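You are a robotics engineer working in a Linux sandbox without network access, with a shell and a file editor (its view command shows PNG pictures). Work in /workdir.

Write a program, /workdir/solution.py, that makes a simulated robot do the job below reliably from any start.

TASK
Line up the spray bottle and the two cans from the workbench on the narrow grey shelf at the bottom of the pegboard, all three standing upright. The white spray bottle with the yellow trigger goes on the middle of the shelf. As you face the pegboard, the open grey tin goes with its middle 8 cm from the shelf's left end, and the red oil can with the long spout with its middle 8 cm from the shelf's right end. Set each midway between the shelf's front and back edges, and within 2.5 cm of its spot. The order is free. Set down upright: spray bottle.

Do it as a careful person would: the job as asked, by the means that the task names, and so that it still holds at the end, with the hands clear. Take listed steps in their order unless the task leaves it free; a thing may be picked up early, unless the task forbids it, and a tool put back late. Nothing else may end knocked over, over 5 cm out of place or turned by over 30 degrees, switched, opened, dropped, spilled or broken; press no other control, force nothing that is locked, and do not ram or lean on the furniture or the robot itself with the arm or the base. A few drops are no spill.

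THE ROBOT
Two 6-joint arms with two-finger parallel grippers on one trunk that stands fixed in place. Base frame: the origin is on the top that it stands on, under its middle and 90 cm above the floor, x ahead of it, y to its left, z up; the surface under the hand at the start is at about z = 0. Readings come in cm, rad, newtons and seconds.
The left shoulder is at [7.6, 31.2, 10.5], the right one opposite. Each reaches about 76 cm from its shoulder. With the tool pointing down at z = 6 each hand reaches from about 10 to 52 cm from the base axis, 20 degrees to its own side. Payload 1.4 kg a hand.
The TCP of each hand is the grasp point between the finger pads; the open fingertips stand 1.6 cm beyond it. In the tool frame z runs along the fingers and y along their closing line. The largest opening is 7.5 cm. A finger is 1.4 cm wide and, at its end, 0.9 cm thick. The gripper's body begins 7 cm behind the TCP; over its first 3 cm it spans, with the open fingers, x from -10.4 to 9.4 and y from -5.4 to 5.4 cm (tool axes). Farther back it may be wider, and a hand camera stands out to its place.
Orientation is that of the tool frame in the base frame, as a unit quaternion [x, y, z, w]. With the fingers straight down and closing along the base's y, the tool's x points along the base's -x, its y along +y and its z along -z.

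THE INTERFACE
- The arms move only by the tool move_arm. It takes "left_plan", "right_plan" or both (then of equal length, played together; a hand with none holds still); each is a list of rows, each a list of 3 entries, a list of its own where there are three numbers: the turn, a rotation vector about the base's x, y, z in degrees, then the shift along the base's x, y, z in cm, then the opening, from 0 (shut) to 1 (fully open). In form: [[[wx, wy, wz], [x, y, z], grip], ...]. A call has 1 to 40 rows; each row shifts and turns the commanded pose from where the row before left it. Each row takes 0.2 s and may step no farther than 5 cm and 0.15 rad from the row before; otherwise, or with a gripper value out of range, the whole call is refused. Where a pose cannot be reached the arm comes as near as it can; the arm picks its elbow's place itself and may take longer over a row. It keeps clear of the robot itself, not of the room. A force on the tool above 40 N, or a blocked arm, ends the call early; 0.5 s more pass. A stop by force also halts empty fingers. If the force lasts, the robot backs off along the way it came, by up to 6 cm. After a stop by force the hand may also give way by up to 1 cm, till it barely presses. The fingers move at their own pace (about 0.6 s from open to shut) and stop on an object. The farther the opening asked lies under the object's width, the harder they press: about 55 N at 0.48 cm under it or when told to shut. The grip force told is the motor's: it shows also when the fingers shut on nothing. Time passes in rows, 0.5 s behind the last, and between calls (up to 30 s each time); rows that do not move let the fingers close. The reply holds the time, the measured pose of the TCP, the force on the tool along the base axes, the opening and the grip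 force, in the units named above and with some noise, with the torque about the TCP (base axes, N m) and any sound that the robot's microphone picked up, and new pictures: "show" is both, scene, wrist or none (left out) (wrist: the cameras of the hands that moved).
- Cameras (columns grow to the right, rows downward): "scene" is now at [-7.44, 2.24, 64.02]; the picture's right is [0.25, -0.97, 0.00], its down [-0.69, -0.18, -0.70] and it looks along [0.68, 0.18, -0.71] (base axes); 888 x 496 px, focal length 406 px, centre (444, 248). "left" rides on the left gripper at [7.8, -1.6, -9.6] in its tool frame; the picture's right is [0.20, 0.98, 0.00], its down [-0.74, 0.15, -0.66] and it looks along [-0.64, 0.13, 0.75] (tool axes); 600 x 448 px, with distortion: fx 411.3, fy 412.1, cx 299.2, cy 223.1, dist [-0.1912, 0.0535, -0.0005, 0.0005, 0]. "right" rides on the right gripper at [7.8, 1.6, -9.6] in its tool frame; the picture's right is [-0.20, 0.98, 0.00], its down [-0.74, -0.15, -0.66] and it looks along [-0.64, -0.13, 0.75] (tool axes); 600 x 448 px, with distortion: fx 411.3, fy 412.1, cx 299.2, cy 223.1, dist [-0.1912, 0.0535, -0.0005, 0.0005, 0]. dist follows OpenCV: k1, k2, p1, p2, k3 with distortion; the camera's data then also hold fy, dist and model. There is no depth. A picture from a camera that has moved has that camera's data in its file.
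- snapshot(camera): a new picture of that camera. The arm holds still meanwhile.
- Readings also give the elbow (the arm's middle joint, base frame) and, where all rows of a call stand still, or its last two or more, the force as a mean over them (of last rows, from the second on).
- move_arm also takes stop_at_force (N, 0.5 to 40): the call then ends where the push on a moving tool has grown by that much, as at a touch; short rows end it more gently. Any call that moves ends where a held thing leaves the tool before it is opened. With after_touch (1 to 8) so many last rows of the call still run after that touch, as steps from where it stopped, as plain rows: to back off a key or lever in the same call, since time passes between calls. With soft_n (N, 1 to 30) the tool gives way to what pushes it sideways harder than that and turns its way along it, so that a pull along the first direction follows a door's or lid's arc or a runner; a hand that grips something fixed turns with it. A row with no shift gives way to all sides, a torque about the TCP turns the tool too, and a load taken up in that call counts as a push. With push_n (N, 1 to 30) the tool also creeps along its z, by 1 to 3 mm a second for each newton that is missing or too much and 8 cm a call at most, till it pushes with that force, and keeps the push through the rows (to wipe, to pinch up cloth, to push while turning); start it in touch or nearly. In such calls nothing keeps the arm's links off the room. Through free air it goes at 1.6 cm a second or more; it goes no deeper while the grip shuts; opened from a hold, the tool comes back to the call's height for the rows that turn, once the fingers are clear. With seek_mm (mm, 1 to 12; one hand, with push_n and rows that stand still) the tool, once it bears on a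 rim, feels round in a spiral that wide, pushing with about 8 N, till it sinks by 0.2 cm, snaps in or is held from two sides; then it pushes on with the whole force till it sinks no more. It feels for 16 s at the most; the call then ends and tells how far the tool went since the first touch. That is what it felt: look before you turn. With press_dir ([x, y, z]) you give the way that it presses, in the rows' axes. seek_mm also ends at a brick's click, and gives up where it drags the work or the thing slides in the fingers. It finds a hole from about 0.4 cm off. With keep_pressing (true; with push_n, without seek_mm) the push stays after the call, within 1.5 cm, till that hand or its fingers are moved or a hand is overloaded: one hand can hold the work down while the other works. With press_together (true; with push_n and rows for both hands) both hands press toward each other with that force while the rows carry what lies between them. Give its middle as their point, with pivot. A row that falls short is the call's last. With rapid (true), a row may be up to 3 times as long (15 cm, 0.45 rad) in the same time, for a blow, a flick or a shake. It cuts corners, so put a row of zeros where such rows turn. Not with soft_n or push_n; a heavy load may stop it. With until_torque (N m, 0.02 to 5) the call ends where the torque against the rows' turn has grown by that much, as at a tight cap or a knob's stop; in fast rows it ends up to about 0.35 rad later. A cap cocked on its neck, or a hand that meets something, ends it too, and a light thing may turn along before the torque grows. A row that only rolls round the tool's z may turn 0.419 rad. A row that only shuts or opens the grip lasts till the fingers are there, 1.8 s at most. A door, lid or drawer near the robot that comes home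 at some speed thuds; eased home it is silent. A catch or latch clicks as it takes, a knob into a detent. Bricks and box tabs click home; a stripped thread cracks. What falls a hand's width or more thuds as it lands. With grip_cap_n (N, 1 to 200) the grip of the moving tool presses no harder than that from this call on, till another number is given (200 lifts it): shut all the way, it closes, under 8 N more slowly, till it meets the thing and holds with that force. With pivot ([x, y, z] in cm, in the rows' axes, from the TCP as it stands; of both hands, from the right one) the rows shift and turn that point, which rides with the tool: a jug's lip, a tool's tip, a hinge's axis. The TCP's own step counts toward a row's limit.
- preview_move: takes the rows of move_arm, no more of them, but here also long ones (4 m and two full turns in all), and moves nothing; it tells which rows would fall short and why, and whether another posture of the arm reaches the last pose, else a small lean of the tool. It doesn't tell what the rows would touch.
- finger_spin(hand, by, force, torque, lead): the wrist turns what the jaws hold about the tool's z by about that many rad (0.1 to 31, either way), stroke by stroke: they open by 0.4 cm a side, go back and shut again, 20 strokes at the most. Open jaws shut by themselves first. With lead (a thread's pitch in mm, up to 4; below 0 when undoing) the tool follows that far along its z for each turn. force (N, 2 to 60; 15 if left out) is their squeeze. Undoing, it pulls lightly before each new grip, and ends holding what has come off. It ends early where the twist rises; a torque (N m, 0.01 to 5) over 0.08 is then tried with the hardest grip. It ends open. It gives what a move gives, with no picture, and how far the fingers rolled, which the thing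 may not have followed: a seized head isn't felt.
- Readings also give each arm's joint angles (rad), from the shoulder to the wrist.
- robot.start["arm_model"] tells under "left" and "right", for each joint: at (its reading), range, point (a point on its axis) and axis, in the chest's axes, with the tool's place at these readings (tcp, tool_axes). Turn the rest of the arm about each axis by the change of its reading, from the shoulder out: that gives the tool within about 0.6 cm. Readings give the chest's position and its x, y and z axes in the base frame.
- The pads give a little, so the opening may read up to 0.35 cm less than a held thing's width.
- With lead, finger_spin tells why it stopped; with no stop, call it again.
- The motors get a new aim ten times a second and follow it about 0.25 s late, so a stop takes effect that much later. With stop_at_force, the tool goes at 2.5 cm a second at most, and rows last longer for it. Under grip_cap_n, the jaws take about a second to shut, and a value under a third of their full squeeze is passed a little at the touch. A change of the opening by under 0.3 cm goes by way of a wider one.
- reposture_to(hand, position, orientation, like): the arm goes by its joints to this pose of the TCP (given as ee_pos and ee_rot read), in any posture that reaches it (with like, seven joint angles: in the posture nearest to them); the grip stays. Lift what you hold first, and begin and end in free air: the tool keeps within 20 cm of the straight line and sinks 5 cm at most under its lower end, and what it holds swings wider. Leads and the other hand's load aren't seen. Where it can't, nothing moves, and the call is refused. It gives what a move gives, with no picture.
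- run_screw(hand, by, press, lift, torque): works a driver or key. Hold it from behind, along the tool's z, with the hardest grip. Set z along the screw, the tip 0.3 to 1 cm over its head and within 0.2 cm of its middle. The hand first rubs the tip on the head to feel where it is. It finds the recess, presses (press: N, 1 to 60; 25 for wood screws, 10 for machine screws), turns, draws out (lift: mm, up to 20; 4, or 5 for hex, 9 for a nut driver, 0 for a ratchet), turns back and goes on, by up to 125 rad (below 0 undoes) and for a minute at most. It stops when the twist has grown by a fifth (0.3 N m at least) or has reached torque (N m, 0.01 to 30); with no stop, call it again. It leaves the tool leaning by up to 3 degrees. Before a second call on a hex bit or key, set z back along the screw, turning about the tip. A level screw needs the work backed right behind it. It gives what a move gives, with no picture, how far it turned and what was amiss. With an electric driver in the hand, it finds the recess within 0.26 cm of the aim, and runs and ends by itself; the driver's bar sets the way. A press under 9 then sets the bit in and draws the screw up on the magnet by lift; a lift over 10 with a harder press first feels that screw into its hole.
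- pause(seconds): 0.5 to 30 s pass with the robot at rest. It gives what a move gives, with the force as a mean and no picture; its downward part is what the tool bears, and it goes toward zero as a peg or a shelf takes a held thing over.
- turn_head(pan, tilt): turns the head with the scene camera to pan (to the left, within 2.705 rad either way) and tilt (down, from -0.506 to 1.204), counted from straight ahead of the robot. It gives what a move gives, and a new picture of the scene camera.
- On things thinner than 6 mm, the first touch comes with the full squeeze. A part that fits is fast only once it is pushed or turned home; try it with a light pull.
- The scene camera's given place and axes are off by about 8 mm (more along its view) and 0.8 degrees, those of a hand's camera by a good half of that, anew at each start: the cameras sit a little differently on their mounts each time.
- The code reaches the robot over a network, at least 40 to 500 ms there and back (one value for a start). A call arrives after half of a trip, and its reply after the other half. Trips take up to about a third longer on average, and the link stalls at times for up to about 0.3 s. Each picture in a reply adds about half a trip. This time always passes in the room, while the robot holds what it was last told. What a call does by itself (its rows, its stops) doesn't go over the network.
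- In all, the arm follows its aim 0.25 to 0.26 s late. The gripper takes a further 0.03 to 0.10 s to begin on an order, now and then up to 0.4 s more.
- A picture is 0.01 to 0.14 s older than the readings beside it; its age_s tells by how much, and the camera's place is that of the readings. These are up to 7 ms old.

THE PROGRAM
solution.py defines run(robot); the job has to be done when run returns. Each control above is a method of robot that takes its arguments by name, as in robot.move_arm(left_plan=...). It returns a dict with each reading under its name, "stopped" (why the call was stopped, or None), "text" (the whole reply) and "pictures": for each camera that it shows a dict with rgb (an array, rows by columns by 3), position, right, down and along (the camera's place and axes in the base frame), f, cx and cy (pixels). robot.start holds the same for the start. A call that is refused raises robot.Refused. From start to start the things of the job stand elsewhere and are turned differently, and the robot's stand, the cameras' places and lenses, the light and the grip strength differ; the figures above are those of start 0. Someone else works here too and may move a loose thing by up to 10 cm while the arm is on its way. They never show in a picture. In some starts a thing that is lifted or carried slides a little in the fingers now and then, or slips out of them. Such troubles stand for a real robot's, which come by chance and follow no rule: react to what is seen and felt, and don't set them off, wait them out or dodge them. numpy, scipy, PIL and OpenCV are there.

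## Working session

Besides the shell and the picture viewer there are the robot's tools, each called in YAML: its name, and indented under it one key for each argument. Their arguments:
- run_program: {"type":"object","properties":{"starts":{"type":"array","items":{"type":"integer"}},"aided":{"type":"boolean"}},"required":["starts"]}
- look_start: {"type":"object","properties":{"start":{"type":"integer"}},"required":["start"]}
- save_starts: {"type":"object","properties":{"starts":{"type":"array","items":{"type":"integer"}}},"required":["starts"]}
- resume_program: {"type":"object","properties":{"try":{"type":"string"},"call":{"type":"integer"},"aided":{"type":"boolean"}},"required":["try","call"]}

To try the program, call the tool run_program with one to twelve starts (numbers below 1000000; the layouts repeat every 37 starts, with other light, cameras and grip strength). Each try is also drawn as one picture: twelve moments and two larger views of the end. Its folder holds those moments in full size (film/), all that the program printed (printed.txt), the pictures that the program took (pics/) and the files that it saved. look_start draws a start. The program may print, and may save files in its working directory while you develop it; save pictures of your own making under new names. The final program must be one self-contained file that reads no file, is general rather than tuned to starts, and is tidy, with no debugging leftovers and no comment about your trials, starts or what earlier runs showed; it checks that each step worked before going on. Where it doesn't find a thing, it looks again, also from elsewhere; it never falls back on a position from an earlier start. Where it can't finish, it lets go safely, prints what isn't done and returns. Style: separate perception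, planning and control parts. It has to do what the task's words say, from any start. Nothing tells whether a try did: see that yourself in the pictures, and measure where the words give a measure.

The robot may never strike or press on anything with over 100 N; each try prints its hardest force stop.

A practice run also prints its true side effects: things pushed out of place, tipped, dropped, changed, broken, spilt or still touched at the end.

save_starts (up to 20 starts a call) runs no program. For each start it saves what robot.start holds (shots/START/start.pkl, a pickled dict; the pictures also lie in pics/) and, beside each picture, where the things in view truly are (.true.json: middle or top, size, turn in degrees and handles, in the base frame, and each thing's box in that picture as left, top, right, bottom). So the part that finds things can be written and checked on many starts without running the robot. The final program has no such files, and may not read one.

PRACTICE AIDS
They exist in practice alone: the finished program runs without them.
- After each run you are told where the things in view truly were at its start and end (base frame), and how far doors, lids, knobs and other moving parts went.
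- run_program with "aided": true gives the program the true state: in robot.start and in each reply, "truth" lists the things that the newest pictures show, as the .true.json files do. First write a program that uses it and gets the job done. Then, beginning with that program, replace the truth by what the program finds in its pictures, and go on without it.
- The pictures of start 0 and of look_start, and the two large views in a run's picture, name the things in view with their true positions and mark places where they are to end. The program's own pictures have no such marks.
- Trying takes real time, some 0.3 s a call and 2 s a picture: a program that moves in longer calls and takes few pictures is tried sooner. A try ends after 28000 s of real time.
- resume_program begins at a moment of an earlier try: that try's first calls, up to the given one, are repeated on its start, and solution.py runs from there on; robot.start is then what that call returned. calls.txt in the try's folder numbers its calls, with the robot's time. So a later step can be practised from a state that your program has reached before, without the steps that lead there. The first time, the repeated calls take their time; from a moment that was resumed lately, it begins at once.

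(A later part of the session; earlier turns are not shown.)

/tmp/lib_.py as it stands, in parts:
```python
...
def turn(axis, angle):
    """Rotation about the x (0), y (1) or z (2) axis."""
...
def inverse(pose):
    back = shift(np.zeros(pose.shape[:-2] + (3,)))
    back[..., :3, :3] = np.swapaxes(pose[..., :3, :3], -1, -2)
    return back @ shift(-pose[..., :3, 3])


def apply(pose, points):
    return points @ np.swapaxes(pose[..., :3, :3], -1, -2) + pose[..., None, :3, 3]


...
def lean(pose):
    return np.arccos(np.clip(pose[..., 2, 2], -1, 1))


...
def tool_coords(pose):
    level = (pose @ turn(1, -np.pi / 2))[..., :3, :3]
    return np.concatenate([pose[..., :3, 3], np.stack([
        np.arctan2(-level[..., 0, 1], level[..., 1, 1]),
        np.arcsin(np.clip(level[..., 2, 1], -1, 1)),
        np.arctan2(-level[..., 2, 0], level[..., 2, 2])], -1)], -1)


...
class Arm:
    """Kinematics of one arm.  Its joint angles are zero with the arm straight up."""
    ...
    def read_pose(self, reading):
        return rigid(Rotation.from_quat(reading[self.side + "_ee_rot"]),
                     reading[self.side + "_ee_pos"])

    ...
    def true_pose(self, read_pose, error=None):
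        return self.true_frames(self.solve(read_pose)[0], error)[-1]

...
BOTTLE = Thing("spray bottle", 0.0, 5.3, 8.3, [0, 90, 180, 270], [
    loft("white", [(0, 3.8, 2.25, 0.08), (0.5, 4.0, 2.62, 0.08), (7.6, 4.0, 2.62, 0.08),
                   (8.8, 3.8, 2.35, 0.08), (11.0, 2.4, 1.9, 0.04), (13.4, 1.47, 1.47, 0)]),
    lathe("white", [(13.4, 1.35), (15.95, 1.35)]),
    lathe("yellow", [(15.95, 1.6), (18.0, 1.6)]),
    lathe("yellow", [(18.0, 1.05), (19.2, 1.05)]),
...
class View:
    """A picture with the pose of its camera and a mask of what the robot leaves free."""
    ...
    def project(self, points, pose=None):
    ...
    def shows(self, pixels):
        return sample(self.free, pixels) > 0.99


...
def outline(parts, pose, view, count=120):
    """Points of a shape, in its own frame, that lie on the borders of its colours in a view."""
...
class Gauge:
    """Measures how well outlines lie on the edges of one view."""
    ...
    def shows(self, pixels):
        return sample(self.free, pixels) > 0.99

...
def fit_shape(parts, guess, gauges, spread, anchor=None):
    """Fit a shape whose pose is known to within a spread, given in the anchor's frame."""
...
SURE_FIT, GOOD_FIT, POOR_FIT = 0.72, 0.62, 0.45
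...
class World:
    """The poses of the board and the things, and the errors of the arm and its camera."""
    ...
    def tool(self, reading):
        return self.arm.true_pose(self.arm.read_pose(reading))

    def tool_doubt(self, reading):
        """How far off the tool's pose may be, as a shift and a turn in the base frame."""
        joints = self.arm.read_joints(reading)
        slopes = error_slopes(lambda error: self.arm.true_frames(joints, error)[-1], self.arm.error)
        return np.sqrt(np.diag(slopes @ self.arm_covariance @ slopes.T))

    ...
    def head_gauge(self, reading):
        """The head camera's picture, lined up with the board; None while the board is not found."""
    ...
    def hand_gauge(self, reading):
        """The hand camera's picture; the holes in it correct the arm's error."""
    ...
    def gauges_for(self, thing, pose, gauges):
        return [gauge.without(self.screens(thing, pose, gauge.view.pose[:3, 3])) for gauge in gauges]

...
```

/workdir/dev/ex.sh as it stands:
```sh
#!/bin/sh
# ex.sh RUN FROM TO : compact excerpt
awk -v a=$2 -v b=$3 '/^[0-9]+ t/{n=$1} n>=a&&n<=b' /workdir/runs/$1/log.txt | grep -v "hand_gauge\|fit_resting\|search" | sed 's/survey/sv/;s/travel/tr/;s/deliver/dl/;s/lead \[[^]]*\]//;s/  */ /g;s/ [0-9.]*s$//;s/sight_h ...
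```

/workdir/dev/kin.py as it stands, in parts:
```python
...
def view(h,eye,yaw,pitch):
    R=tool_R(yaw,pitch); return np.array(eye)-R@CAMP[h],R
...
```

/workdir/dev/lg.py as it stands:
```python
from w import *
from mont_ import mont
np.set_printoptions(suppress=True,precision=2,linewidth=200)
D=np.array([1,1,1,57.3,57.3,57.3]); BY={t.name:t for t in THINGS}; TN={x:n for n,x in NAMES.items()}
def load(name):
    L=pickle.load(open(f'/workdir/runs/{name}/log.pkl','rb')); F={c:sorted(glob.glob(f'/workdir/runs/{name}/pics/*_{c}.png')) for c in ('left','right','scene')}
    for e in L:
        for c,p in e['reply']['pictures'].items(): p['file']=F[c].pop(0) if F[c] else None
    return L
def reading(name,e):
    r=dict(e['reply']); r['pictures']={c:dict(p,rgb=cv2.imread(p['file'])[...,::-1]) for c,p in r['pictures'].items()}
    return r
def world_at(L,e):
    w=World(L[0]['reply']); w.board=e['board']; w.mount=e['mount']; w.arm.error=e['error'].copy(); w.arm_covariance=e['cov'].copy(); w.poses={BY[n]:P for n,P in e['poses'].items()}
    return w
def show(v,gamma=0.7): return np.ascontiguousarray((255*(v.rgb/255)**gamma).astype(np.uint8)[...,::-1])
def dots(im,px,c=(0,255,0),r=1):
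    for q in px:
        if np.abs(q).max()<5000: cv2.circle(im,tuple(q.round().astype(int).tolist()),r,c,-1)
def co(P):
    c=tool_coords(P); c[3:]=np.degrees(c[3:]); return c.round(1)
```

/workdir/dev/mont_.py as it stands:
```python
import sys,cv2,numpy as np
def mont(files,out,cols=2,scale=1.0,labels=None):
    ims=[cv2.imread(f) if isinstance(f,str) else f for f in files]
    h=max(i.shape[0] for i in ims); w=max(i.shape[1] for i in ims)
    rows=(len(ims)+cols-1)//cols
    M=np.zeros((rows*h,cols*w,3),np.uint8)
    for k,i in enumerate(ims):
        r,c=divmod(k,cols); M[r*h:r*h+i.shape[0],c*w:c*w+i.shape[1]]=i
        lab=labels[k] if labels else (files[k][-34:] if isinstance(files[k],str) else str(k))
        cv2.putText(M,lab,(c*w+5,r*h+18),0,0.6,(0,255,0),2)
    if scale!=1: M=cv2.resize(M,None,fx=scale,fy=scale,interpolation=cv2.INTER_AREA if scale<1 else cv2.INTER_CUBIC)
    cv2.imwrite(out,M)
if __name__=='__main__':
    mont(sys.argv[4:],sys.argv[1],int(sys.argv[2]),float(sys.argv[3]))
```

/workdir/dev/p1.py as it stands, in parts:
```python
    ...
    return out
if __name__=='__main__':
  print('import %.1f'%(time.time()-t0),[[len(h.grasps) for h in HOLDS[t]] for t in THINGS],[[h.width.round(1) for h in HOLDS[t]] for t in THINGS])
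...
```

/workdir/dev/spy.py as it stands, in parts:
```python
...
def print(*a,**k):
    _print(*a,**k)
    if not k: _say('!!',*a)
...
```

```bash
cd /workdir/dev && cat > p22.py <<'E'
from lg import *
# true slides, as shift of the thing's centre relative to the tool, in axes (ahead, left, up) of the hand
for d in sorted(glob.glob('/workdir/runs/0[1-9]*_start*')):
    name=d.split('/')[-1]
    if name[:3]<'015' or not glob.glob(d+'/log.pkl'): continue
    L=pickle.load(open(d+'/log.pkl','rb')); last=None; arm=Arm(L[0]['reply'],'left')
    for e,nx in zip(L,L[1:]):
        if e.get('grip') is None or 'thing' not in e: last=None; continue
        th=BY[e['thing']]; t=e['truth'].get(TN[th])
        if t is None or t['n']!=e['n'] or 'left' not in e['reply']['pictures']: continue
        if e['reply']['left_grip_width']<0.15: continue
        kind=th.name[:3]+(' head' if e['grasp'][2,3]>18 else ' neck')*(th is BOTTLE)
        arm.error=nx['error']; T=arm.true_pose(arm.read_pose(e['reply']))
        c=np.array(t['centre'])+np.r_[e['board'][:2,3]-np.array(e['truth']['pegboard shelf']['top'][:2])-[5,0],0]
        loc=apply(inverse(T),c)[0]
        est=apply(inverse(nx['grip']),np.array([-.8*(th is BOTTLE),0,th.height/2]))[0] if nx.get('grip') is not None else loc
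        if last is not None and np.linalg.norm(loc-last[0])>0.7 and t['tilt']<25 and last[1]<25:
            H=turn(2,tool_coords(T)[3])[:3,:3]
            print(name,e['n'],kind,'move',(H.T@T[:3,:3]@(loc-last[0])).round(1),'tilt',last[1],t['tilt'],'pitch %.0f'%co(T)[5],'w',last[2],e['reply']['left_grip_width'],'err after',(H.T@T[:3,:3]@(est-loc)).round(1))
        last=loc,t['tilt'],e['reply']['left_grip_width']
E
OMP_NUM_THREADS=1 python p22.py
```

```text
015_start15 80 gre move [ 0.7 -0.3 -0.9] tilt 1 1 pitch 26 w 0.88 0.38 err after [-1.4 -0.3  0.5]
015_start15 89 gre move [ 0.4  0.1 -0.6] tilt 3 3 pitch 24 w 0.37 0.19 err after [ 0.2  0.1 -0. ]
015_start19 42 oil move [ 0.1 -0.  -0.9] tilt 0 0 pitch 11 w 0.45 0.45 err after [ 0.1  0.1 -0.2]
015_start4 26 gre move [ 1.3 -0.3 -0.6] tilt 0 12 pitch 34 w 0.88 0.52 err after [ 0.1 -0.2 -0.1]
016_start15 63 gre move [ 0.7 -0.1 -0.2] tilt 0 6 pitch 27 w 0.96 0.76 err after [ 0.1 -0.  -0.2]
016_start15 67 gre move [ 1.4 -0.1 -0.7] tilt 6 19 pitch 28 w 0.71 0.25 err after [ 0.2  0.2 -0.2]
016_start15 126 gre move [-0.4 -2.1 -0. ] tilt 1 1 pitch 28 w 0.83 0.83 err after [0.6 2.6 0.2]
016_start15 130 gre move [ 0.2  2.1 -0. ] tilt 2 2 pitch 28 w 0.82 0.82 err after [0.3 0.5 0.2]
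016_start15 134 gre move [ 0.8 -0.1 -0.1] tilt 1 8 pitch 28 w 0.82 0.61 err after [ 0.1  0.1 -0.1]
016_start15 206 spr head move [-0.3 -0.1 -0.8] tilt 0 2 pitch -0 w 2.39 2.39 err after [ 0.2  0.2 -0. ]
016_start15 214 spr head move [-0.3  0.  -0.7] tilt 1 3 pitch -1 w 2.39 2.39 err after [0.3 0.2 0. ]
016_start27 30 gre move [0.1 0.9 0.1] tilt 0 1 pitch 36 w 0.88 0.87 err after [ 0.   0.2 -0. ]
016_start29 75 oil move [-0.2 -0.1 -1.7] tilt 0 2 pitch 15 w 0.46 0.48 err after [-0.3  0.2 -0. ]
019_start12 71 spr head move [ 0.7 -1.9 -2.1] tilt 1 22 pitch -4 w 2.38 7.31 err after [-0.6  1.9  2. ]
020_start19 138 spr head move [-0.3  0.4 -1.4] tilt 0 2 pitch 0 w 2.4 2.41 err after [-0.2  0.2 -0.1]
021_start22 127 spr head move [-0.7  0.4 -1.9] tilt 0 1 pitch -12 w 2.37 2.37 err after [0.2 0.1 0.2]
021_start29 173 spr head move [-0.3 -0.1 -0.6] tilt 0 2 pitch 0 w 2.37 2.37 err after [0.  0.2 0. ]
021_start32 74 oil move [ 0.2 -0.  -1.2] tilt 0 3 pitch 10 w 0.45 0.43 err after [ 0.5 -0.  -0.1]
021_start32 128 spr head move [-0.7  0.3 -1.8] tilt 0 1 pitch -12 w 2.39 2.37 err after [ 0.6 -0.1  0.1]
021_start36 26 gre move [-0.3  0.8  0.3] tilt 1 1 pitch 37 w 0.84 0.84 err after [ 0.2 -0.1 -0.1]
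021_start5 25 gre move [-0.9 -0.2  0.2] tilt 0 1 pitch 37 w 0.85 0.85 err after [ 0.2  0.3 -0.2]
022_start11 83 oil move [ 1.2 -0.7 -7.5] tilt 3 10 pitch 15 w 0.49 0.5 err after [-2.7  0.3  3.6]
022_start11 88 oil move [-0.9  0.6 -0.2] tilt 6 8 pitch -0 w 0.5 0.46 err after [-2.2 -0.5  1.9]
022_start32 75 gre move [ 1.7 -0.3 -2.6] tilt 1 2 pitch 34 w 0.9 0.2 err after [ 0.  -0.2 -0. ]
022_start5 33 spr neck move [ 0.8  0.2 -1.2] tilt 1 6 pitch -6 w 2.79 2.69 err after [0.1 0.1 0.2]
022_start5 80 gre move [ 1.2 -0.2 -0.9] tilt 6 19 pitch 36 w 0.7 0.36 err after [ 0.2  0.3 -0.2]
023_start14 110 gre move [ 0.8 -0.2 -0.3] tilt 1 7 pitch 30 w 1.18 0.81 err after [-0.2  0.3  0. ]
023_start15 78 gre move [ 1.9 -0.5 -0.5] tilt 5 19 pitch 27 w 0.72 0.33 err after [-0.4  0.1  0.1]
023_start19 38 oil move [ 0.4 -0.  -2.7] tilt 0 1 pitch 6 w 0.44 0.44 err after [-0.6 -0.1  1.6]
023_start32 129 oil move [ 0.1 -0.3 -1.7] tilt 1 4 pitch 11 w 0.48 0.49 err after [ 0.6 -0.2 -0. ]
023_start32 131 oil move [ 0.2 -0.5 -1.6] tilt 4 12 pitch 10 w 0.49 0.52 err after [0.6 0.3 1.2]
023_start5 30 spr neck move [ 0.7  0.1 -1.1] tilt 1 7 pitch -6 w 2.78 2.7 err after [-0.1  0.1  0.1]
024_start27 92 oil move [ 0.6 -0.3 -3.2] tilt 1 12 pitch 10 w 0.5 0.51 err after [ 0.1  0.  -0.6]
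024_start7 49 oil move [-0.2 -0.2 -0.7] tilt 1 5 pitch 132 w 0.48 0.48 err after [-0.1  0.3  0. ]
026_start111 28 oil move [-0.2  0.1 -2.3] tilt 1 2 pitch 15 w 0.47 0.44 err after [0.1 0.  0.2]
026_start111 71 gre move [ 0.8 -0.2 -0.2] tilt 1 8 pitch 26 w 0.92 0.62 err after [-0.2 -0.  -0.1]
026_start114 159 spr neck move [ 0.4 -0.1 -1.7] tilt 0 5 pitch -7 w 2.85 2.68 err after [ 0.5 -0.1  0.8]
026_start115 26 spr neck move [-0.2 -0.  -1.3] tilt 0 3 pitch -3 w 2.78 2.73 err after [ 0.1 -0.   0.2]
026_start118 23 gre move [ 0.9 -0.3 -0.2] tilt 0 9 pitch 28 w 1.05 0.64 err after [ 0.1  0.8 -0.3]
026_start120 69 gre move [ 1.  -0.4 -1.1] tilt 0 3 pitch 36 w 0.82 0.49 err after [ 0.1 -0.1  0.7]
026_start120 201 oil move [-0.2 -0.  -0.9] tilt 0 0 pitch 10 w 0.49 0.48 err after [ 0.1 -0.  -0.2]
026_start122 118 gre move [ 1.  -0.2 -0.2] tilt 1 13 pitch 27 w 0.77 0.52 err after [0.1 0.  0. ]
027_start125 28 oil move [-0.  -0.2 -1.2] tilt 2 6 pitch 20 w 0.47 0.55 err after [ 0.  -0.5 -0.1]
027_start128 67 gre move [ 1.6 -0.4 -2.6] tilt 1 0 pitch 36 w 0.93 0.26 err after [-1.1 -0.1  2.5]
027_start129 32 spr neck move [-0.   0.2 -1.3] tilt 1 3 pitch -3 w 2.86 2.71 err after [ 0.1 -0.1  0.2]
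027_start129 75 gre move [ 0.8 -0.2 -0.2] tilt 0 9 pitch 34 w 1.03 0.66 err after [-0.2  0.2 -0.2]
027_start129 129 oil move [ 0.2  0.3 -3. ] tilt 0 4 pitch 10 w 0.47 0.49 err after [ 0.2 -0.2  2. ]
027_start130 176 spr neck move [ 0.2 -0.1 -1.1] tilt 0 2 pitch -3 w 2.76 2.69 err after [0.4 0.  0.5]
```

```bash
cd /workdir/dev && cat ../parts/20_see.py | sed -n 1,75p; ls
```

```text
# =============================================================================
# Perception
# =============================================================================

DIRECTIONS = unit(np.array([d for d in itertools.product((-1, 0, 1), repeat=3) if any(d)], float))


def camera_pose(picture):
    axes = np.array([picture["right"], picture["down"], picture["along"]], float).T
    return rigid(Rotation.from_matrix(axes), picture["position"])


def sample(image, pixels):
    """Interpolated values of an image at an array of pixels."""
    flat = pixels.reshape(-1, 2).astype(np.float32)
    padded = np.resize(flat, (len(flat) // 1024 + 1, 1024, 2))
    values = cv2.remap(image, padded, None, cv2.INTER_LINEAR, borderMode=cv2.BORDER_REPLICATE)
    return values.reshape((-1,) + image.shape[2:])[:len(flat)].reshape(pixels.shape[:-1] + image.shape[2:])


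class View:
    """A picture with the pose of its camera and a mask of what the robot leaves free."""

    def __init__(self, picture, pose):
        self.pose = pose
        self.rgb = np.asarray(picture["rgb"], np.float32)
        self.focal = np.array([picture["f"], picture.get("fy", picture["f"])], float)
        self.centre = np.array([picture["cx"], picture["cy"]], float)
        self.distortion = np.array(picture.get("dist", [0] * 5), float)
        self.free = np.zeros(self.rgb.shape[:2], np.float32)
        self.free[2:-2, 2:-2] = 1
        self.shade = np.log(cv2.GaussianBlur(self.rgb.mean(2), (0, 0), 0.7) + 8)

    def project(self, points, pose=None):
        local = apply(inverse(self.pose if pose is None else pose), points)
        depth = np.maximum(local[..., 2], 0.2 * np.hypot(local[..., 0], local[..., 1]) + 1e-6)
        x, y = local[..., 0] / depth, local[..., 1] / depth
        if self.distortion.any():
            k1, k2, p1, p2, k3 = self.distortion
            r2 = x * x + y * y
            gain = 1 + r2 * (k1 + r2 * (k2 + r2 * k3)) + 2 * p1 * y + 2 * p2 * x
            x, y = x * gain + p2 * r2, y * gain + p1 * r2
        return np.stack([x, y], -1) * self.focal + self.centre

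    def rays(self, pixels):
        """Directions through the pixels, in the camera's frame."""
        flat = cv2.undistortPointsIter(((pixels - self.centre) / self.focal).reshape(-1, 1, 2), np.eye(3),
                                       self.distortion, None, None, (cv2.TERM_CRITERIA_COUNT, 20, 0))
        return np.c_[flat[:, 0], np.ones(len(flat))]

    def hide(self, centres, radii, free=None):
        """Take the hull of some spheres out of the free mask, or out of a copy of it."""
        points = (centres[:, None] + np.reshape(radii, (-1, 1, 1)) * DIRECTIONS).reshape(-1, 3)
        local = apply(inverse(self.pose), points)
        pixels = self.project(points[local[:, 2] > 0.45 * np.hypot(local[:, 0], local[:, 1])])
        if len(pixels):
            hull = cv2.convexHull(np.rint(pixels).astype(np.int32))
            cv2.fillConvexPoly(self.free if free is None else free, hull, 0)

    def shows(self, pixels):
        return sample(self.free, pixels) > 0.99


# ---- The pegboard's holes ------------------------------------------------------

def on_board(flat):
    return np.insert(np.asarray(flat, float), 0, 0, axis=-1)


def hit_board(rays, camera):
    """Where rays of a camera, posed in the board frame, meet the board's face."""
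    rays = rays @ camera[:3, :3].T
    return camera[1:3, 3] - rays[:, 1:] * camera[0, 3] / rays[:, :1]
bak
cam.py
chk.py
d1.py
e1.py
e2.py
e3.py
ed.py
errs.pkl
ex.sh
f1.py
f2.py
g1.py
g2.py
h1.py
h2.py
h3.py
h4.py
kin.py
lat.py
lg.py
m0.py
m1.py
mont_.py
o1.py
off.py
p1.py
p10.py
p11.py
p12.py
p13.py
p14.py
p15.py
p16.py
p17.py
p18.py
p19.py
p2.py
p20.py
p21.py
p22.py
p3.py
p4.py
p5.py
p6.py
p7.py
p8.py
p9.py
q1.py
q2.py
q3.py
q4.py
q5.py
r1.py
r2.py
r3.py
rp.py
s1.py
s2.py
s3.py
s4.py
s5.py
s6.py
s7.py
s8.py
sag.py
sm.py
spy.py
t1.py
t2.py
t3.py
t4.py
t5.py
t6.py
t7.py
t8.py
t9.py
tin.py
tip.py
v1.py
vis.py
w.py
why.py
x1.py
x2.py
z1.py
z2.py
z3.py
z4.py
z5.py
z6.py
z7.py
z8.py
z9.py
```

```bash
cd /workdir/dev && cat > hc.py <<'E'
# cache of held sequences
from lg import *
import os
os.makedirs('/tmp/hc',exist_ok=True)
part=int(sys.argv[1]); runs=[d for d in sorted(glob.glob('/workdir/runs/0[2-9]*_start*')) if d.split('/')[-1][:3]>=sys.argv[2]]
for d in runs[part::2]:
    name=d.split('/')[-1]
    if not glob.glob(d+'/log.pkl'): continue
    L=load(name); seqs=[]; cur=None
    for e,nx in zip(L,L[1:]):
        if e.get('grip') is None or 'thing' not in e or e['reply']['left_grip_width']<0.15: cur=None; continue
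        th=BY[e['thing']]; t=e['truth'].get(TN[th])
        if t is None or 'left' not in e['reply']['pictures']: continue
        if cur is None: cur=[]; seqs.append(cur)
        cur.append((e,nx))
    for k,s in enumerate(seqs):
        s=s[:16]; e0=s[0][0]; th=BY[e0['thing']]; locs=[]; arm=Arm(L[0]['reply'],'left')
        for e,nx in s:
            t=e['truth'][TN[th]]
            if t['n']!=e['n'] : continue
            arm.error=nx['error']; T=arm.true_pose(arm.read_pose(e['reply']))
            locs.append(apply(inverse(T),np.array(t['centre']))[0])
        if len(locs)<3 or s[0][0]['truth'][TN[th]]['tilt']>20: continue
        slid=np.linalg.norm(np.array(locs)-locs[0],axis=1).max()>0.8
        if not slid and (hash((int(name[:3]),int(name.split('start')[1]),k))%(2 if th is BOTTLE else 5)): continue
        f=f'/tmp/hc/{name}_{e0["n"]}.pkl'
        if os.path.exists(f): continue
        out=[]
        for e,nx in s:
            r=reading(name,e); w=world_at(L,e); G=[w.hand_gauge(r)]
            if 'scene' in r['pictures']: G.append(w.head_gauge(r))
            if w.tool_doubt(r)[:3].max()>0.35: G=G[:1]
            t=e['truth'][TN[th]]; c=np.array(t['centre'])+np.r_[e['board'][:2,3]-np.array(e['truth']['pegboard shelf']['top'][:2])-[5,0],0]
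            out.append(dict(n=e['n'],reply=e['reply'],error=w.arm.error,cov=w.arm_covariance,board=w.board,poses=e['poses'],c=c,t=t,fresh=t['n']==e['n'],logged=nx.get('grip'),tag=e['tag'],
                views=[(cam,g.view.pose,np.packbits(g.free>0.5),g.white,g.leeway) for cam,g in zip(('left','scene'),G)]))
        pickle.dump(dict(start=L[0]['reply'],thing=th.name,grip=e0['grip'],grasp=e0['grasp'],slid=slid,looks=out),open(f,'wb'))
E
export OMP_NUM_THREADS=1; (python hc.py 0 021 & python hc.py 1 021; wait) 2>&1 | tail; ls /tmp/hc | wc -l
```

```text
119
```

```bash
cd /workdir/dev && cat > he.py <<'E'
# replay held sequences: python he.py TAG PART [filter]
from lg import *
import os
def replay(f,fn=None,verbose=False):
    S=pickle.load(open(f,'rb')); th=BY[S['thing']]; w=World(S['start']); grip=S['grip']; rows=[]; state={}
    for k in S['looks']:
        w.board=k['board']; w.arm.error=k['error']; w.arm_covariance=k['cov']; w.poses={BY[n]:P for n,P in k['poses'].items()}
        G=[]
        for cam,pose,bits,white,lee in k['views']:
            p=k['reply']['pictures'][cam]; v=View(dict(p,rgb=cv2.imread(p['file'])[...,::-1]),pose)
            v.free=np.unpackbits(bits)[:v.free.size].reshape(v.free.shape).astype(np.float32); G.append(Gauge(v,white,lee))
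        fit=(fn or World.sight_held)(w,th,grip,G,k['reply'])
        T=w.tool(k['reply']); grip=inverse(fit.pose)@T; H=turn(2,tool_coords(T)[3])[:3,:3]
        err=H.T@(apply(fit.pose,np.array([-.8*(th is BOTTLE),0,th.height/2]))[0]-k['c'])
        if k['fresh']: rows.append((k['n'],*err,np.degrees(lean(fit.pose))-k['t']['tilt'],fit.quality,fit.seen,len(G)))
        if verbose: print(k['n'],k['tag'][-14:],err.round(1),'tilt %.0f/%d q%.2f s%.2f'%(np.degrees(lean(fit.pose)),k['t']['tilt'],fit.quality,fit.seen),len(G),'' if k['fresh'] else 'OLD')
    return dict(thing=S['thing'][:3]+(' head' if S['grasp'][2,3]>18 else ' neck')*(th is BOTTLE),slid=S['slid'],rows=np.array(rows))
def main(fn=None):
    tag,part=sys.argv[1],int(sys.argv[2]); out={}
    for f in sorted(glob.glob('/tmp/hc/*.pkl'))[part::2]:
        if len(sys.argv)>3 and not any(pickle.load(open(f,'rb'))['thing'].startswith(x) for x in sys.argv[3].split(',')): continue
        out[f.split('/')[-1][:-4]]=replay(f,fn)
    pickle.dump(out,open(f'/tmp/he_{tag}_{part}.pkl','wb'))
if __name__=='__main__': main()
E
cat > hs.py <<'E'
import pickle,sys,numpy as np
np.set_printoptions(suppress=True,precision=2,linewidth=200)
R={t:{**pickle.load(open(f'/tmp/he_{t}_0.pkl','rb')),**pickle.load(open(f'/tmp/he_{t}_1.pkl','rb'))} for t in sys.argv[1:]}
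keys=sorted(set.intersection(*[set(r) for r in R.values()])); r0=R[sys.argv[1]]
for kind in ('spr neck','spr head','gre','oil'):
    for slid in (False,True):
        ks=[k for k in keys if r0[k]['thing']==kind and r0[k]['slid']==slid]
        if not ks: continue
        for t,r in R.items():
            A=np.vstack([r[k]['rows'] for k in ks]); e=np.linalg.norm(A[:,1:4],axis=1)
            print('%-9s slid%d %-6s seq %d looks %d rms'%(kind,slid,t,len(ks),len(A)),np.sqrt((A[:,1:5]**2).mean(0)),'>0.6: %d >1: %d'%((e>.6).sum(),(e>1).sum()))
for k in keys:
    E=[np.linalg.norm(r[k]['rows'][:,1:4],axis=1) for r in R.values()]
    if max(e.max() for e in E)>0.7: print(k,r0[k]['thing'],*['| max %.1f last %.1f'%(e.max(),e[-1]) for e in E])
E
export OMP_NUM_THREADS=1; time (python he.py base 0 & python he.py base 1; wait) 2>&1 | tail -3; python hs.py base
```

```text
spr neck  slid0 base   seq 15 looks 131 rms [0.11 0.12 0.15 0.52] >0.6: 0 >1: 0
spr neck  slid1 base   seq 10 looks 104 rms [0.21 0.15 0.18 1.27] >0.6: 8 >1: 0
spr head  slid0 base   seq 9 looks 71 rms [0.19 0.14 0.14 0.83] >0.6: 1 >1: 0
spr head  slid1 base   seq 8 looks 59 rms [0.28 0.13 0.15 1.15] >0.6: 0 >1: 0
gre       slid0 base   seq 8 looks 76 rms [0.17 0.14 0.08 0.73] >0.6: 0 >1: 0
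gre       slid1 base   seq 22 looks 213 rms [0.19 0.21 0.17 1.47] >0.6: 17 >1: 0
oil       slid0 base   seq 7 looks 55 rms [0.13 0.16 0.12 0.8 ] >0.6: 0 >1: 0
oil       slid1 base   seq 40 looks 365 rms [0.32 0.19 0.36 1.41] >0.6: 35 >1: 15
021_start36_22 gre | max 0.8 last 0.1
021_start5_21 gre | max 0.9 last 0.2
022_start11_75 oil | max 3.3 last 1.0
022_start5_28 spr neck | max 0.9 last 0.4
023_start19_34 oil | max 1.0 last 0.2
023_start32_127 oil | max 1.3 last 1.1
024_start1_22 gre | max 1.0 last 1.0
024_start27_32 oil | max 0.7 last 0.7
024_start27_87 oil | max 0.9 last 0.4
024_start7_45 oil | max 0.8 last 0.7
026_start118_21 gre | max 0.9 last 0.3
026_start120_67 gre | max 0.8 last 0.2
027_start129_124 oil | max 1.5 last 0.3
027_start130_172 spr neck | max 0.7 last 0.2
real	6m4.547s
user	10m52.700s
sys	0m52.590s
```

```bash
cd /workdir/dev && cat > hv1.py <<'E'
from he import *
V={'v1':([0.7,0.25,0.2,0.02,0.05,0.02],[1.8,0.3,0.5,0.04,0.2,0.04]),
   'v2':([0.7,0.2,0.3,0.02,0.05,0.02],[2.0,0.3,0.8,0.04,0.2,0.04])}[sys.argv[1]]
def sight_held(self, thing, grip, gauges, reading):
        tool = self.tool(reading)
        guess = tool @ inverse(grip)
        gauges = self.gauges_for(thing, guess, gauges)
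        anchor = tool @ turn(1, -tool_coords(tool)[5])
        near, far = (fit_shape(thing.parts, guess, gauges, spread, anchor) for spread in V)
        better = far.quality > 1.15 * near.quality and far.quality * far.seen > near.quality * near.seen
        fit = far if better and far.quality > GOOD_FIT and far.seen > 0.2 else near
        view, shape = gauges[0].view, outline(thing.parts, guess, gauges[0].view)
        before, after = view.project(apply(np.stack([guess, fit.pose]), shape.points))
        moved = np.abs(((after - before) * shape.normals).sum(-1))[gauges[0].shows(before)]
        return fit if moved.sum() >= 2.0 * len(moved) else fit._replace(pose=guess)
main(sight_held)
E
export OMP_NUM_THREADS=1; time (python hv1.py v1 0 & python hv1.py v1 1; wait) 2>&1 | tail -3; python hs.py base v1
```

```text
spr neck  slid0 base   seq 15 looks 131 rms [0.11 0.12 0.15 0.52] >0.6: 0 >1: 0
spr neck  slid0 v1     seq 15 looks 131 rms [0.11 0.12 0.13 0.52] >0.6: 0 >1: 0
spr neck  slid1 base   seq 10 looks 104 rms [0.21 0.15 0.18 1.27] >0.6: 8 >1: 0
spr neck  slid1 v1     seq 10 looks 104 rms [0.2  0.15 0.16 1.39] >0.6: 2 >1: 0
spr head  slid0 base   seq 9 looks 71 rms [0.19 0.14 0.14 0.83] >0.6: 1 >1: 0
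spr head  slid0 v1     seq 9 looks 71 rms [0.1  0.14 0.11 0.6 ] >0.6: 0 >1: 0
spr head  slid1 base   seq 8 looks 59 rms [0.28 0.13 0.15 1.15] >0.6: 0 >1: 0
spr head  slid1 v1     seq 8 looks 59 rms [0.25 0.13 0.13 1.03] >0.6: 1 >1: 0
gre       slid0 base   seq 8 looks 76 rms [0.17 0.14 0.08 0.73] >0.6: 0 >1: 0
gre       slid0 v1     seq 8 looks 76 rms [0.17 0.14 0.14 2.27] >0.6: 0 >1: 0
gre       slid1 base   seq 22 looks 213 rms [0.19 0.21 0.17 1.47] >0.6: 17 >1: 0
gre       slid1 v1     seq 22 looks 213 rms [0.27 0.22 0.31 1.05] >0.6: 19 >1: 3
oil       slid0 base   seq 7 looks 55 rms [0.13 0.16 0.12 0.8 ] >0.6: 0 >1: 0
oil       slid0 v1     seq 7 looks 55 rms [0.14 0.16 0.12 0.78] >0.6: 0 >1: 0
oil       slid1 base   seq 40 looks 365 rms [0.32 0.19 0.36 1.41] >0.6: 35 >1: 15
oil       slid1 v1     seq 40 looks 365 rms [0.28 0.2  0.29 1.68] >0.6: 28 >1: 8
021_start36_22 gre | max 0.8 last 0.1 | max 0.8 last 0.1
021_start5_21 gre | max 0.9 last 0.2 | max 0.9 last 0.2
022_start11_75 oil | max 3.3 last 1.0 | max 2.7 last 1.0
022_start1_23 gre | max 0.7 last 0.2 | max 0.7 last 0.2
022_start32_73 gre | max 0.3 last 0.2 | max 2.9 last 0.2
022_start5_28 spr neck | max 0.9 last 0.4 | max 0.8 last 0.3
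023_start19_34 oil | max 1.0 last 0.2 | max 0.9 last 0.2
023_start32_127 oil | max 1.3 last 1.1 | max 1.0 last 0.4
024_start1_22 gre | max 1.0 last 1.0 | max 1.0 last 1.0
024_start27_32 oil | max 0.7 last 0.7 | max 0.8 last 0.8
024_start27_87 oil | max 0.9 last 0.4 | max 0.6 last 0.5
024_start7_45 oil | max 0.8 last 0.7 | max 0.8 last 0.7
026_start118_21 gre | max 0.9 last 0.3 | max 0.8 last 0.1
026_start120_67 gre | max 0.8 last 0.2 | max 0.2 last 0.1
027_start128_65 gre | max 0.3 last 0.2 | max 2.8 last 0.1
027_start129_124 oil | max 1.5 last 0.3 | max 1.5 last 0.5
027_start130_172 spr neck | max 0.7 last 0.2 | max 0.3 last 0.3
real	7m36.370s
user	11m58.861s
sys	2m24.704s
```

```bash
cd /workdir/runs && grep -c "come down flat" 0[12]*/log.txt | grep -v ":0"; cd ../dev; sed -i "s/'v2':/'v3':([0.7,0.25,0.2,0.02,0.05,0.02],[1.8,0.3,1.3,0.04,0.2,0.04]),'v2':/" hv1.py; export OMP_NUM_THREADS=1; time (python hv1.py v3 0 & python hv1.py v3 1; wait) 2>&1 | tail -3; python hs.py base v1 v3
```

```text
010_start0/log.txt:1
010_start22/log.txt:1
027_start130/log.txt:14
spr neck  slid0 base   seq 15 looks 131 rms [0.11 0.12 0.15 0.52] >0.6: 0 >1: 0
spr neck  slid0 v1     seq 15 looks 131 rms [0.11 0.12 0.13 0.52] >0.6: 0 >1: 0
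spr neck  slid0 v3     seq 15 looks 131 rms [0.11 0.12 0.13 0.52] >0.6: 0 >1: 0
spr neck  slid1 base   seq 10 looks 104 rms [0.21 0.15 0.18 1.27] >0.6: 8 >1: 0
spr neck  slid1 v1     seq 10 looks 104 rms [0.2  0.15 0.16 1.39] >0.6: 2 >1: 0
spr neck  slid1 v3     seq 10 looks 104 rms [0.17 0.14 0.15 1.12] >0.6: 2 >1: 0
spr head  slid0 base   seq 9 looks 71 rms [0.19 0.14 0.14 0.83] >0.6: 1 >1: 0
spr head  slid0 v1     seq 9 looks 71 rms [0.1  0.14 0.11 0.6 ] >0.6: 0 >1: 0
spr head  slid0 v3     seq 9 looks 71 rms [0.1  0.14 0.11 0.6 ] >0.6: 0 >1: 0
spr head  slid1 base   seq 8 looks 59 rms [0.28 0.13 0.15 1.15] >0.6: 0 >1: 0
spr head  slid1 v1     seq 8 looks 59 rms [0.25 0.13 0.13 1.03] >0.6: 1 >1: 0
spr head  slid1 v3     seq 8 looks 59 rms [0.25 0.13 0.13 1.03] >0.6: 1 >1: 0
gre       slid0 base   seq 8 looks 76 rms [0.17 0.14 0.08 0.73] >0.6: 0 >1: 0
gre       slid0 v1     seq 8 looks 76 rms [0.17 0.14 0.14 2.27] >0.6: 0 >1: 0
gre       slid0 v3     seq 8 looks 76 rms [0.17 0.13 0.14 2.23] >0.6: 0 >1: 0
gre       slid1 base   seq 22 looks 213 rms [0.19 0.21 0.17 1.47] >0.6: 17 >1: 0
gre       slid1 v1     seq 22 looks 213 rms [0.27 0.22 0.31 1.05] >0.6: 19 >1: 3
gre       slid1 v3     seq 22 looks 213 rms [0.27 0.22 0.23 1.57] >0.6: 19 >1: 3
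oil       slid0 base   seq 7 looks 55 rms [0.13 0.16 0.12 0.8 ] >0.6: 0 >1: 0
oil       slid0 v1     seq 7 looks 55 rms [0.14 0.16 0.12 0.78] >0.6: 0 >1: 0
oil       slid0 v3     seq 7 looks 55 rms [0.14 0.16 0.12 0.78] >0.6: 0 >1: 0
oil       slid1 base   seq 40 looks 365 rms [0.32 0.19 0.36 1.41] >0.6: 35 >1: 15
oil       slid1 v1     seq 40 looks 365 rms [0.28 0.2  0.29 1.68] >0.6: 28 >1: 8
oil       slid1 v3     seq 40 looks 365 rms [0.36 0.2  0.4  1.63] >0.6: 34 >1: 8
021_start36_22 gre | max 0.8 last 0.1 | max 0.8 last 0.1 | max 0.8 last 0.1
021_start5_21 gre | max 0.9 last 0.2 | max 0.9 last 0.2 | max 0.9 last 0.2
022_start11_75 oil | max 3.3 last 1.0 | max 2.7 last 1.0 | max 4.3 last 0.3
022_start1_23 gre | max 0.7 last 0.2 | max 0.7 last 0.2 | max 0.7 last 0.2
022_start32_73 gre | max 0.3 last 0.2 | max 2.9 last 0.2 | max 0.3 last 0.2
022_start5_28 spr neck | max 0.9 last 0.4 | max 0.8 last 0.3 | max 0.8 last 0.3
023_start15_74 gre | max 0.5 last 0.4 | max 0.4 last 0.4 | max 1.9 last 0.4
023_start19_34 oil | max 1.0 last 0.2 | max 0.9 last 0.2 | max 0.9 last 0.2
023_start32_127 oil | max 1.3 last 1.1 | max 1.0 last 0.4 | max 1.0 last 0.4
024_start1_22 gre | max 1.0 last 1.0 | max 1.0 last 1.0 | max 1.0 last 1.0
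024_start27_32 oil | max 0.7 last 0.7 | max 0.8 last 0.8 | max 0.8 last 0.8
024_start27_87 oil | max 0.9 last 0.4 | max 0.6 last 0.5 | max 1.3 last 0.6
024_start7_45 oil | max 0.8 last 0.7 | max 0.8 last 0.7 | max 0.8 last 0.7
026_start118_21 gre | max 0.9 last 0.3 | max 0.8 last 0.1 | max 0.8 last 0.1
026_start120_67 gre | max 0.8 last 0.2 | max 0.2 last 0.1 | max 0.2 last 0.1
027_start128_65 gre | max 0.3 last 0.2 | max 2.8 last 0.1 | max 2.8 last 0.2
027_start129_124 oil | max 1.5 last 0.3 | max 1.5 last 0.5 | max 1.5 last 0.5
027_start130_172 spr neck | max 0.7 last 0.2 | max 0.3 last 0.3 | max 0.3 last 0.3
real	9m9.347s
user	16m52.396s
sys	0m41.384s
```

```bash
cd /workdir/dev && ./ex.sh 027_start124 78 112; echo; ./ex.sh 027_start111 52 72
```

```text
81 t155 advance/pick rows 12 [15.4 51. 9.2 29.8 -0.5 29. ] w 4.21 F [-0. -1. -0.] 
85  sight gre q0.84 s0.61 err [-0.03 -0.27 -0.13] tilt 0.2/0 yaw -84 true [22.5, 47.7, 3.0]
86 t160 advance/pick rows 12 [15.4 51. 9.2 29.8 -0.5 29. ] w 4.21 F [-1. 0. 0.] 
90  sight gre q0.87 s0.61 err [-0.03 -0.27 -0.13] tilt 0.3/0 yaw -84 true [22.5, 47.7, 3.0]
91 t166 advance/pick rows 12 [15.4 51. 9.2 29.8 -0.5 29.1] w 4.21 F [0. 1. 0.] 
95  sight gre q0.88 s0.61 err [-0.02 -0.26 -0.14] tilt 0.4/0 yaw -84 true [22.5, 47.7, 3.0]
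96 t171 advance/pick rows 16 [15.4 51. 9.2 29.8 -0.5 29.1] w 4.21 F [0. 0. 1.] 
!! Looking again: a move ended early (the arm fell short).
97 t172 advance/sv/rise/back_out rows 5 [15.4 51. 9.2 29.8 -0.5 29.1] w 4.21 F [-0. -0. 1.] 
101 t180 advance/sv/rise rows 21 [15.8 51.6 27.2 29. 0.8 30.2] w 4.21 F [ 1. -2. -2.] 
102 t182 advance/sv/tr rows 8 [21.2 50.2 29.1 38.1 2.1 37.1] w 4.21 F [-1. 1. -2.] 
104 105 t187 advance/sv/tr rows 6 [24.6 48.5 33. 46.7 0.5 41.2] w 4.21 F [-1. -1. -3.] 
106 == transfer grey tin cost 35 [17. 50.4 4.8 90. 0. 30. ] -> [45. 63.9 30.6 30.8 0. 30. ]
107 t190 advance/pick rows 2 [24.7 48.4 33.2 46.7 0.6 41.2] w 4.21 F [-1. -1. -2.] 
108 t193 advance/pick/tr rows 9 [21.8 48.1 24.9 67.7 1. 37.3] w 4.21 F [-0. 1. 2.] 
109 110 t197 advance/pick/tr rows 8 [18.8 48.4 17. 85.9 -0.1 29.7] w 4.21 F [1. 2. 2.] 
111 112 t201 advance/pick/tr rows 8 [17.3 45.3 7.9 89.5 -0.3 29.1] w 4.21 F [-0. 1. 1.] 

52 t117 advance/sv/tr rows 8 [24.5 48.4 33.1 29.2 -0.1 41.8] w 3.15 F [ 0. -1. -4.] 
53 == transfer grey tin cost 24 [47.4 40.3 5.4 15. 0. 27. ] -> [48.8 48.1 31.2 7.7 0. 27. ]
54 t120 advance/pick rows 2 [24.4 48.5 33.1 28.9 -0.5 41.9] w 4.17 F [1. 0. 3.] 
55 t122 advance/pick/tr rows 9 [30.2 46.3 23.2 21. -0.7 32.7] w 4.17 F [0. 2. 3.] 
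56 57 t126 advance/pick/tr rows 8 [34.9 42.4 14.4 13.8 -0.2 28.2] w 4.17 F [0. 2. 2.] 
58 59 t130 advance/pick/tr rows 8 [42.1 38.8 8.1 14.7 -0.2 27.6] w 4.17 F [-2. 0. 0.] 
60  sight gre q0.35 s0.65 err [9.1 3.29 0.95] tilt 0.6/0 yaw -98 true [37.5, 31.6, 3.0]
!! Looking again: the hand camera does not show the grey tin.
61 t135 advance/sv/tr rows 9 [35.3 41.5 15.8 20.4 -0.4 31.4] w 4.17 F [-0. -1. -3.] 
62 !! Looking again: the grey tin is not where it was thought to be.
63 t140 advance/sv/rise rows 13 [35.3 41.5 28. 20.2 -0.5 31. ] w 4.17 F [-2. 0. -3.] 
64 t142 advance/sv/tr rows 6 [29.5 45.2 30.9 25.3 -0.4 36.4] w 4.17 F [ 0. -2. -3.] 
65 66 t145 advance/sv/tr rows 6 [24.4 48.5 33.1 28.7 -0.2 41.8] w 4.17 F [ 0. -2. -4.] 
67 == transfer grey tin cost 15 [38.2 36.6 4.8 15. 0. 33. ] -> [48.4 48.1 30.6 15.2 0. 33. ]
68 t148 advance/pick rows 2 [24.4 48.5 33.2 28.9 -0.4 41.8] w 4.17 F [ 0. -2. -2.] 
69 t151 advance/pick/tr rows 8 [29.8 44.2 25. 24.9 -0.5 37.4] w 4.17 F [ 0. -1. 3.] 
70 71 t155 advance/pick/tr rows 8 [33.7 39.4 16.9 18.8 -0.1 33.2] w 4.17 F [-1. 2. 3.] 
72 
```

```bash
cd /workdir/dev && cat > /tmp/v.py <<'E'
import pickle,numpy as np
np.set_printoptions(suppress=True,precision=2,linewidth=200)
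R={t:{**pickle.load(open(f'/tmp/he_{t}_0.pkl','rb')),**pickle.load(open(f'/tmp/he_{t}_1.pkl','rb'))} for t in ('base','v1','v3')}
for k in sorted(R['base']):
    if max(np.abs(r[k]['rows'][:,4]).max() for r in R.values())>4.5:
        print(k,R['base'][k]['thing'])
        for t,r in R.items():
            A=r[k]['rows']; i=np.argmax(np.abs(A[:,4])); print('   ',t,A[i],'tilt errs',A[:,4].round(0))
E
python /tmp/v.py; grep -n -i "reach\|clear\|itself" /workdir/runs/027_start124/calls.txt | head -5; sed -n 78,84p /workdir/runs/027_start124/calls.txt | cut -c1-250;  ./ex.sh 027_start124 66 81
```

```text
021_start29_25 gre
    base [32.    0.31  0.24  0.14  0.74  0.79  1.13  2.  ] tilt errs [-0.  0.  0.  1. -0. -0. -0.  0.  0.]
    v1 [30.   -0.14  0.13  0.31  7.02  0.85  0.97  2.  ] tilt errs [6. 6. 7. 6. 6. 6. 5. 6. 6.]
    v3 [30.   -0.13  0.13  0.31  6.94  0.85  0.97  2.  ] tilt errs [6. 6. 7. 6. 6. 6. 4. 6. 6.]
022_start11_75 oil
    base [88.   -1.54 -0.42  1.52 -6.05  0.73  0.15  2.  ] tilt errs [-1. -1. -2. -2.  5.  5. -2. -6. -4. -4. -3. -3.  0.]
    v1 [84.   -1.45  0.26  2.21  7.01  0.93  0.37  2.  ] tilt errs [-1. -1. -2. -2.  7.  7. -0. -7. -4. -5. -2. -3. -1.]
    v3 [83.   -2.51  0.33  3.51  8.28  0.88  0.31  2.  ] tilt errs [-1. -1. -2. -2.  8.  6. -1. -7. -4. -5.  3.  4.  5.]
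023_start15_74 gre
    base [ 78.    -0.37   0.15  -0.29 -10.68   0.66   0.59   1.  ] tilt errs [  2.  -0. -11.  -1.   0.   0.   0.  -1.   0.]
    v1 [74.    0.15 -0.09  0.    2.28  0.87  0.34  1.  ] tilt errs [ 2. -1. -1. -1.  0.  0.  0. -1.  0.]
    v3 [ 78.    -1.75  -0.01  -0.7  -12.33   0.7    0.4    1.  ] tilt errs [  2.  -1. -12. -12.  -0.  -0.  -1.   4.   1.]
023_start32_127 oil
    base [131.     0.6    0.29   1.1   -9.66   0.37   0.13   2.  ] tilt errs [ -1.  -3. -10.  -9.  -5.   1.   2.   1.   2.   2.   1.   2.]
    v1 [131.     0.42   0.25   0.75 -11.39   0.41   0.12   2.  ] tilt errs [ -1.  -3. -11. -10. -10.  -5.  -3.  -1.  -2.  -2.  -3.  -2.]
    v3 [131.     0.42   0.25   0.75 -11.39   0.41   0.12   2.  ] tilt errs [ -1.  -3. -11. -10.  -5.  -3.  -3.  -1.  -0.  -0.  -1.  -0.]
023_start5_25 spr neck
    base [35.    0.16  0.35 -0.07  3.19  0.48  0.28  2.  ] tilt errs [-1. -0.  2.  2.  2.  3.  3.  3. -1. -3. -3.  0.]
    v1 [35.    0.42  0.35  0.18  5.79  0.5   0.28  2.  ] tilt errs [-1. -0.  2.  2.  2.  6.  6.  5.  1. -0. -0.  1.]
    v3 [30.   -0.54  0.19  0.14 -4.96  0.46  0.48  2.  ] tilt errs [-1. -0. -5. -2. -2. -1. -1. -1.  1.  1.  1.  2.]
024_start27_87 oil
    base [92.    0.17  0.15 -0.87 -3.28  0.85  0.68  2.  ] tilt errs [-1. -1. -3. -2. -2. -2. -2. -2. -2. -3. -2.]
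    v1 [92.   -0.16 -0.09 -0.46 -4.91  0.83  0.69  2.  ] tilt errs [-1. -1. -5. -4. -4. -3. -3. -2. -2. -3. -2.]
    v3 [92.    0.27  0.21 -1.3  -4.89  0.81  0.72  2.  ] tilt errs [-1. -1. -5. -3. -3. -3. -2. -1. -2. -4. -1.]
78 152.2 s move_arm
79 153.1 s move_arm
80 154.0 s move_arm
81 155.2 s move_arm
82 156.1 s move_arm
83 157.1 s move_arm
84 158.0 s move_arm
68  sight gre q0.83 s0.61 err [-0.03 -0.29 -0.08] tilt 0.1/0 yaw -84 true [22.5, 47.7, 3.0]
69 t143 advance/pick rows 8 [15.4 51. 9.3 29.8 -0.5 29.1] w 4.21 F [-1. 1. 1.] 
73 t147 advance/pick rows 8 [15.4 51. 9.2 29.8 -0.6 29. ] w 4.21 F [0. 0. 0.] 
77 t151 advance/pick rows 9 [15.4 51. 9.2 29.8 -0.5 29. ] w 4.21 F [ 0. -1. 1.] 
81 t155 advance/pick rows 12 [15.4 51. 9.2 29.8 -0.5 29. ] w 4.21 F [-0. -1. -0.] 
```

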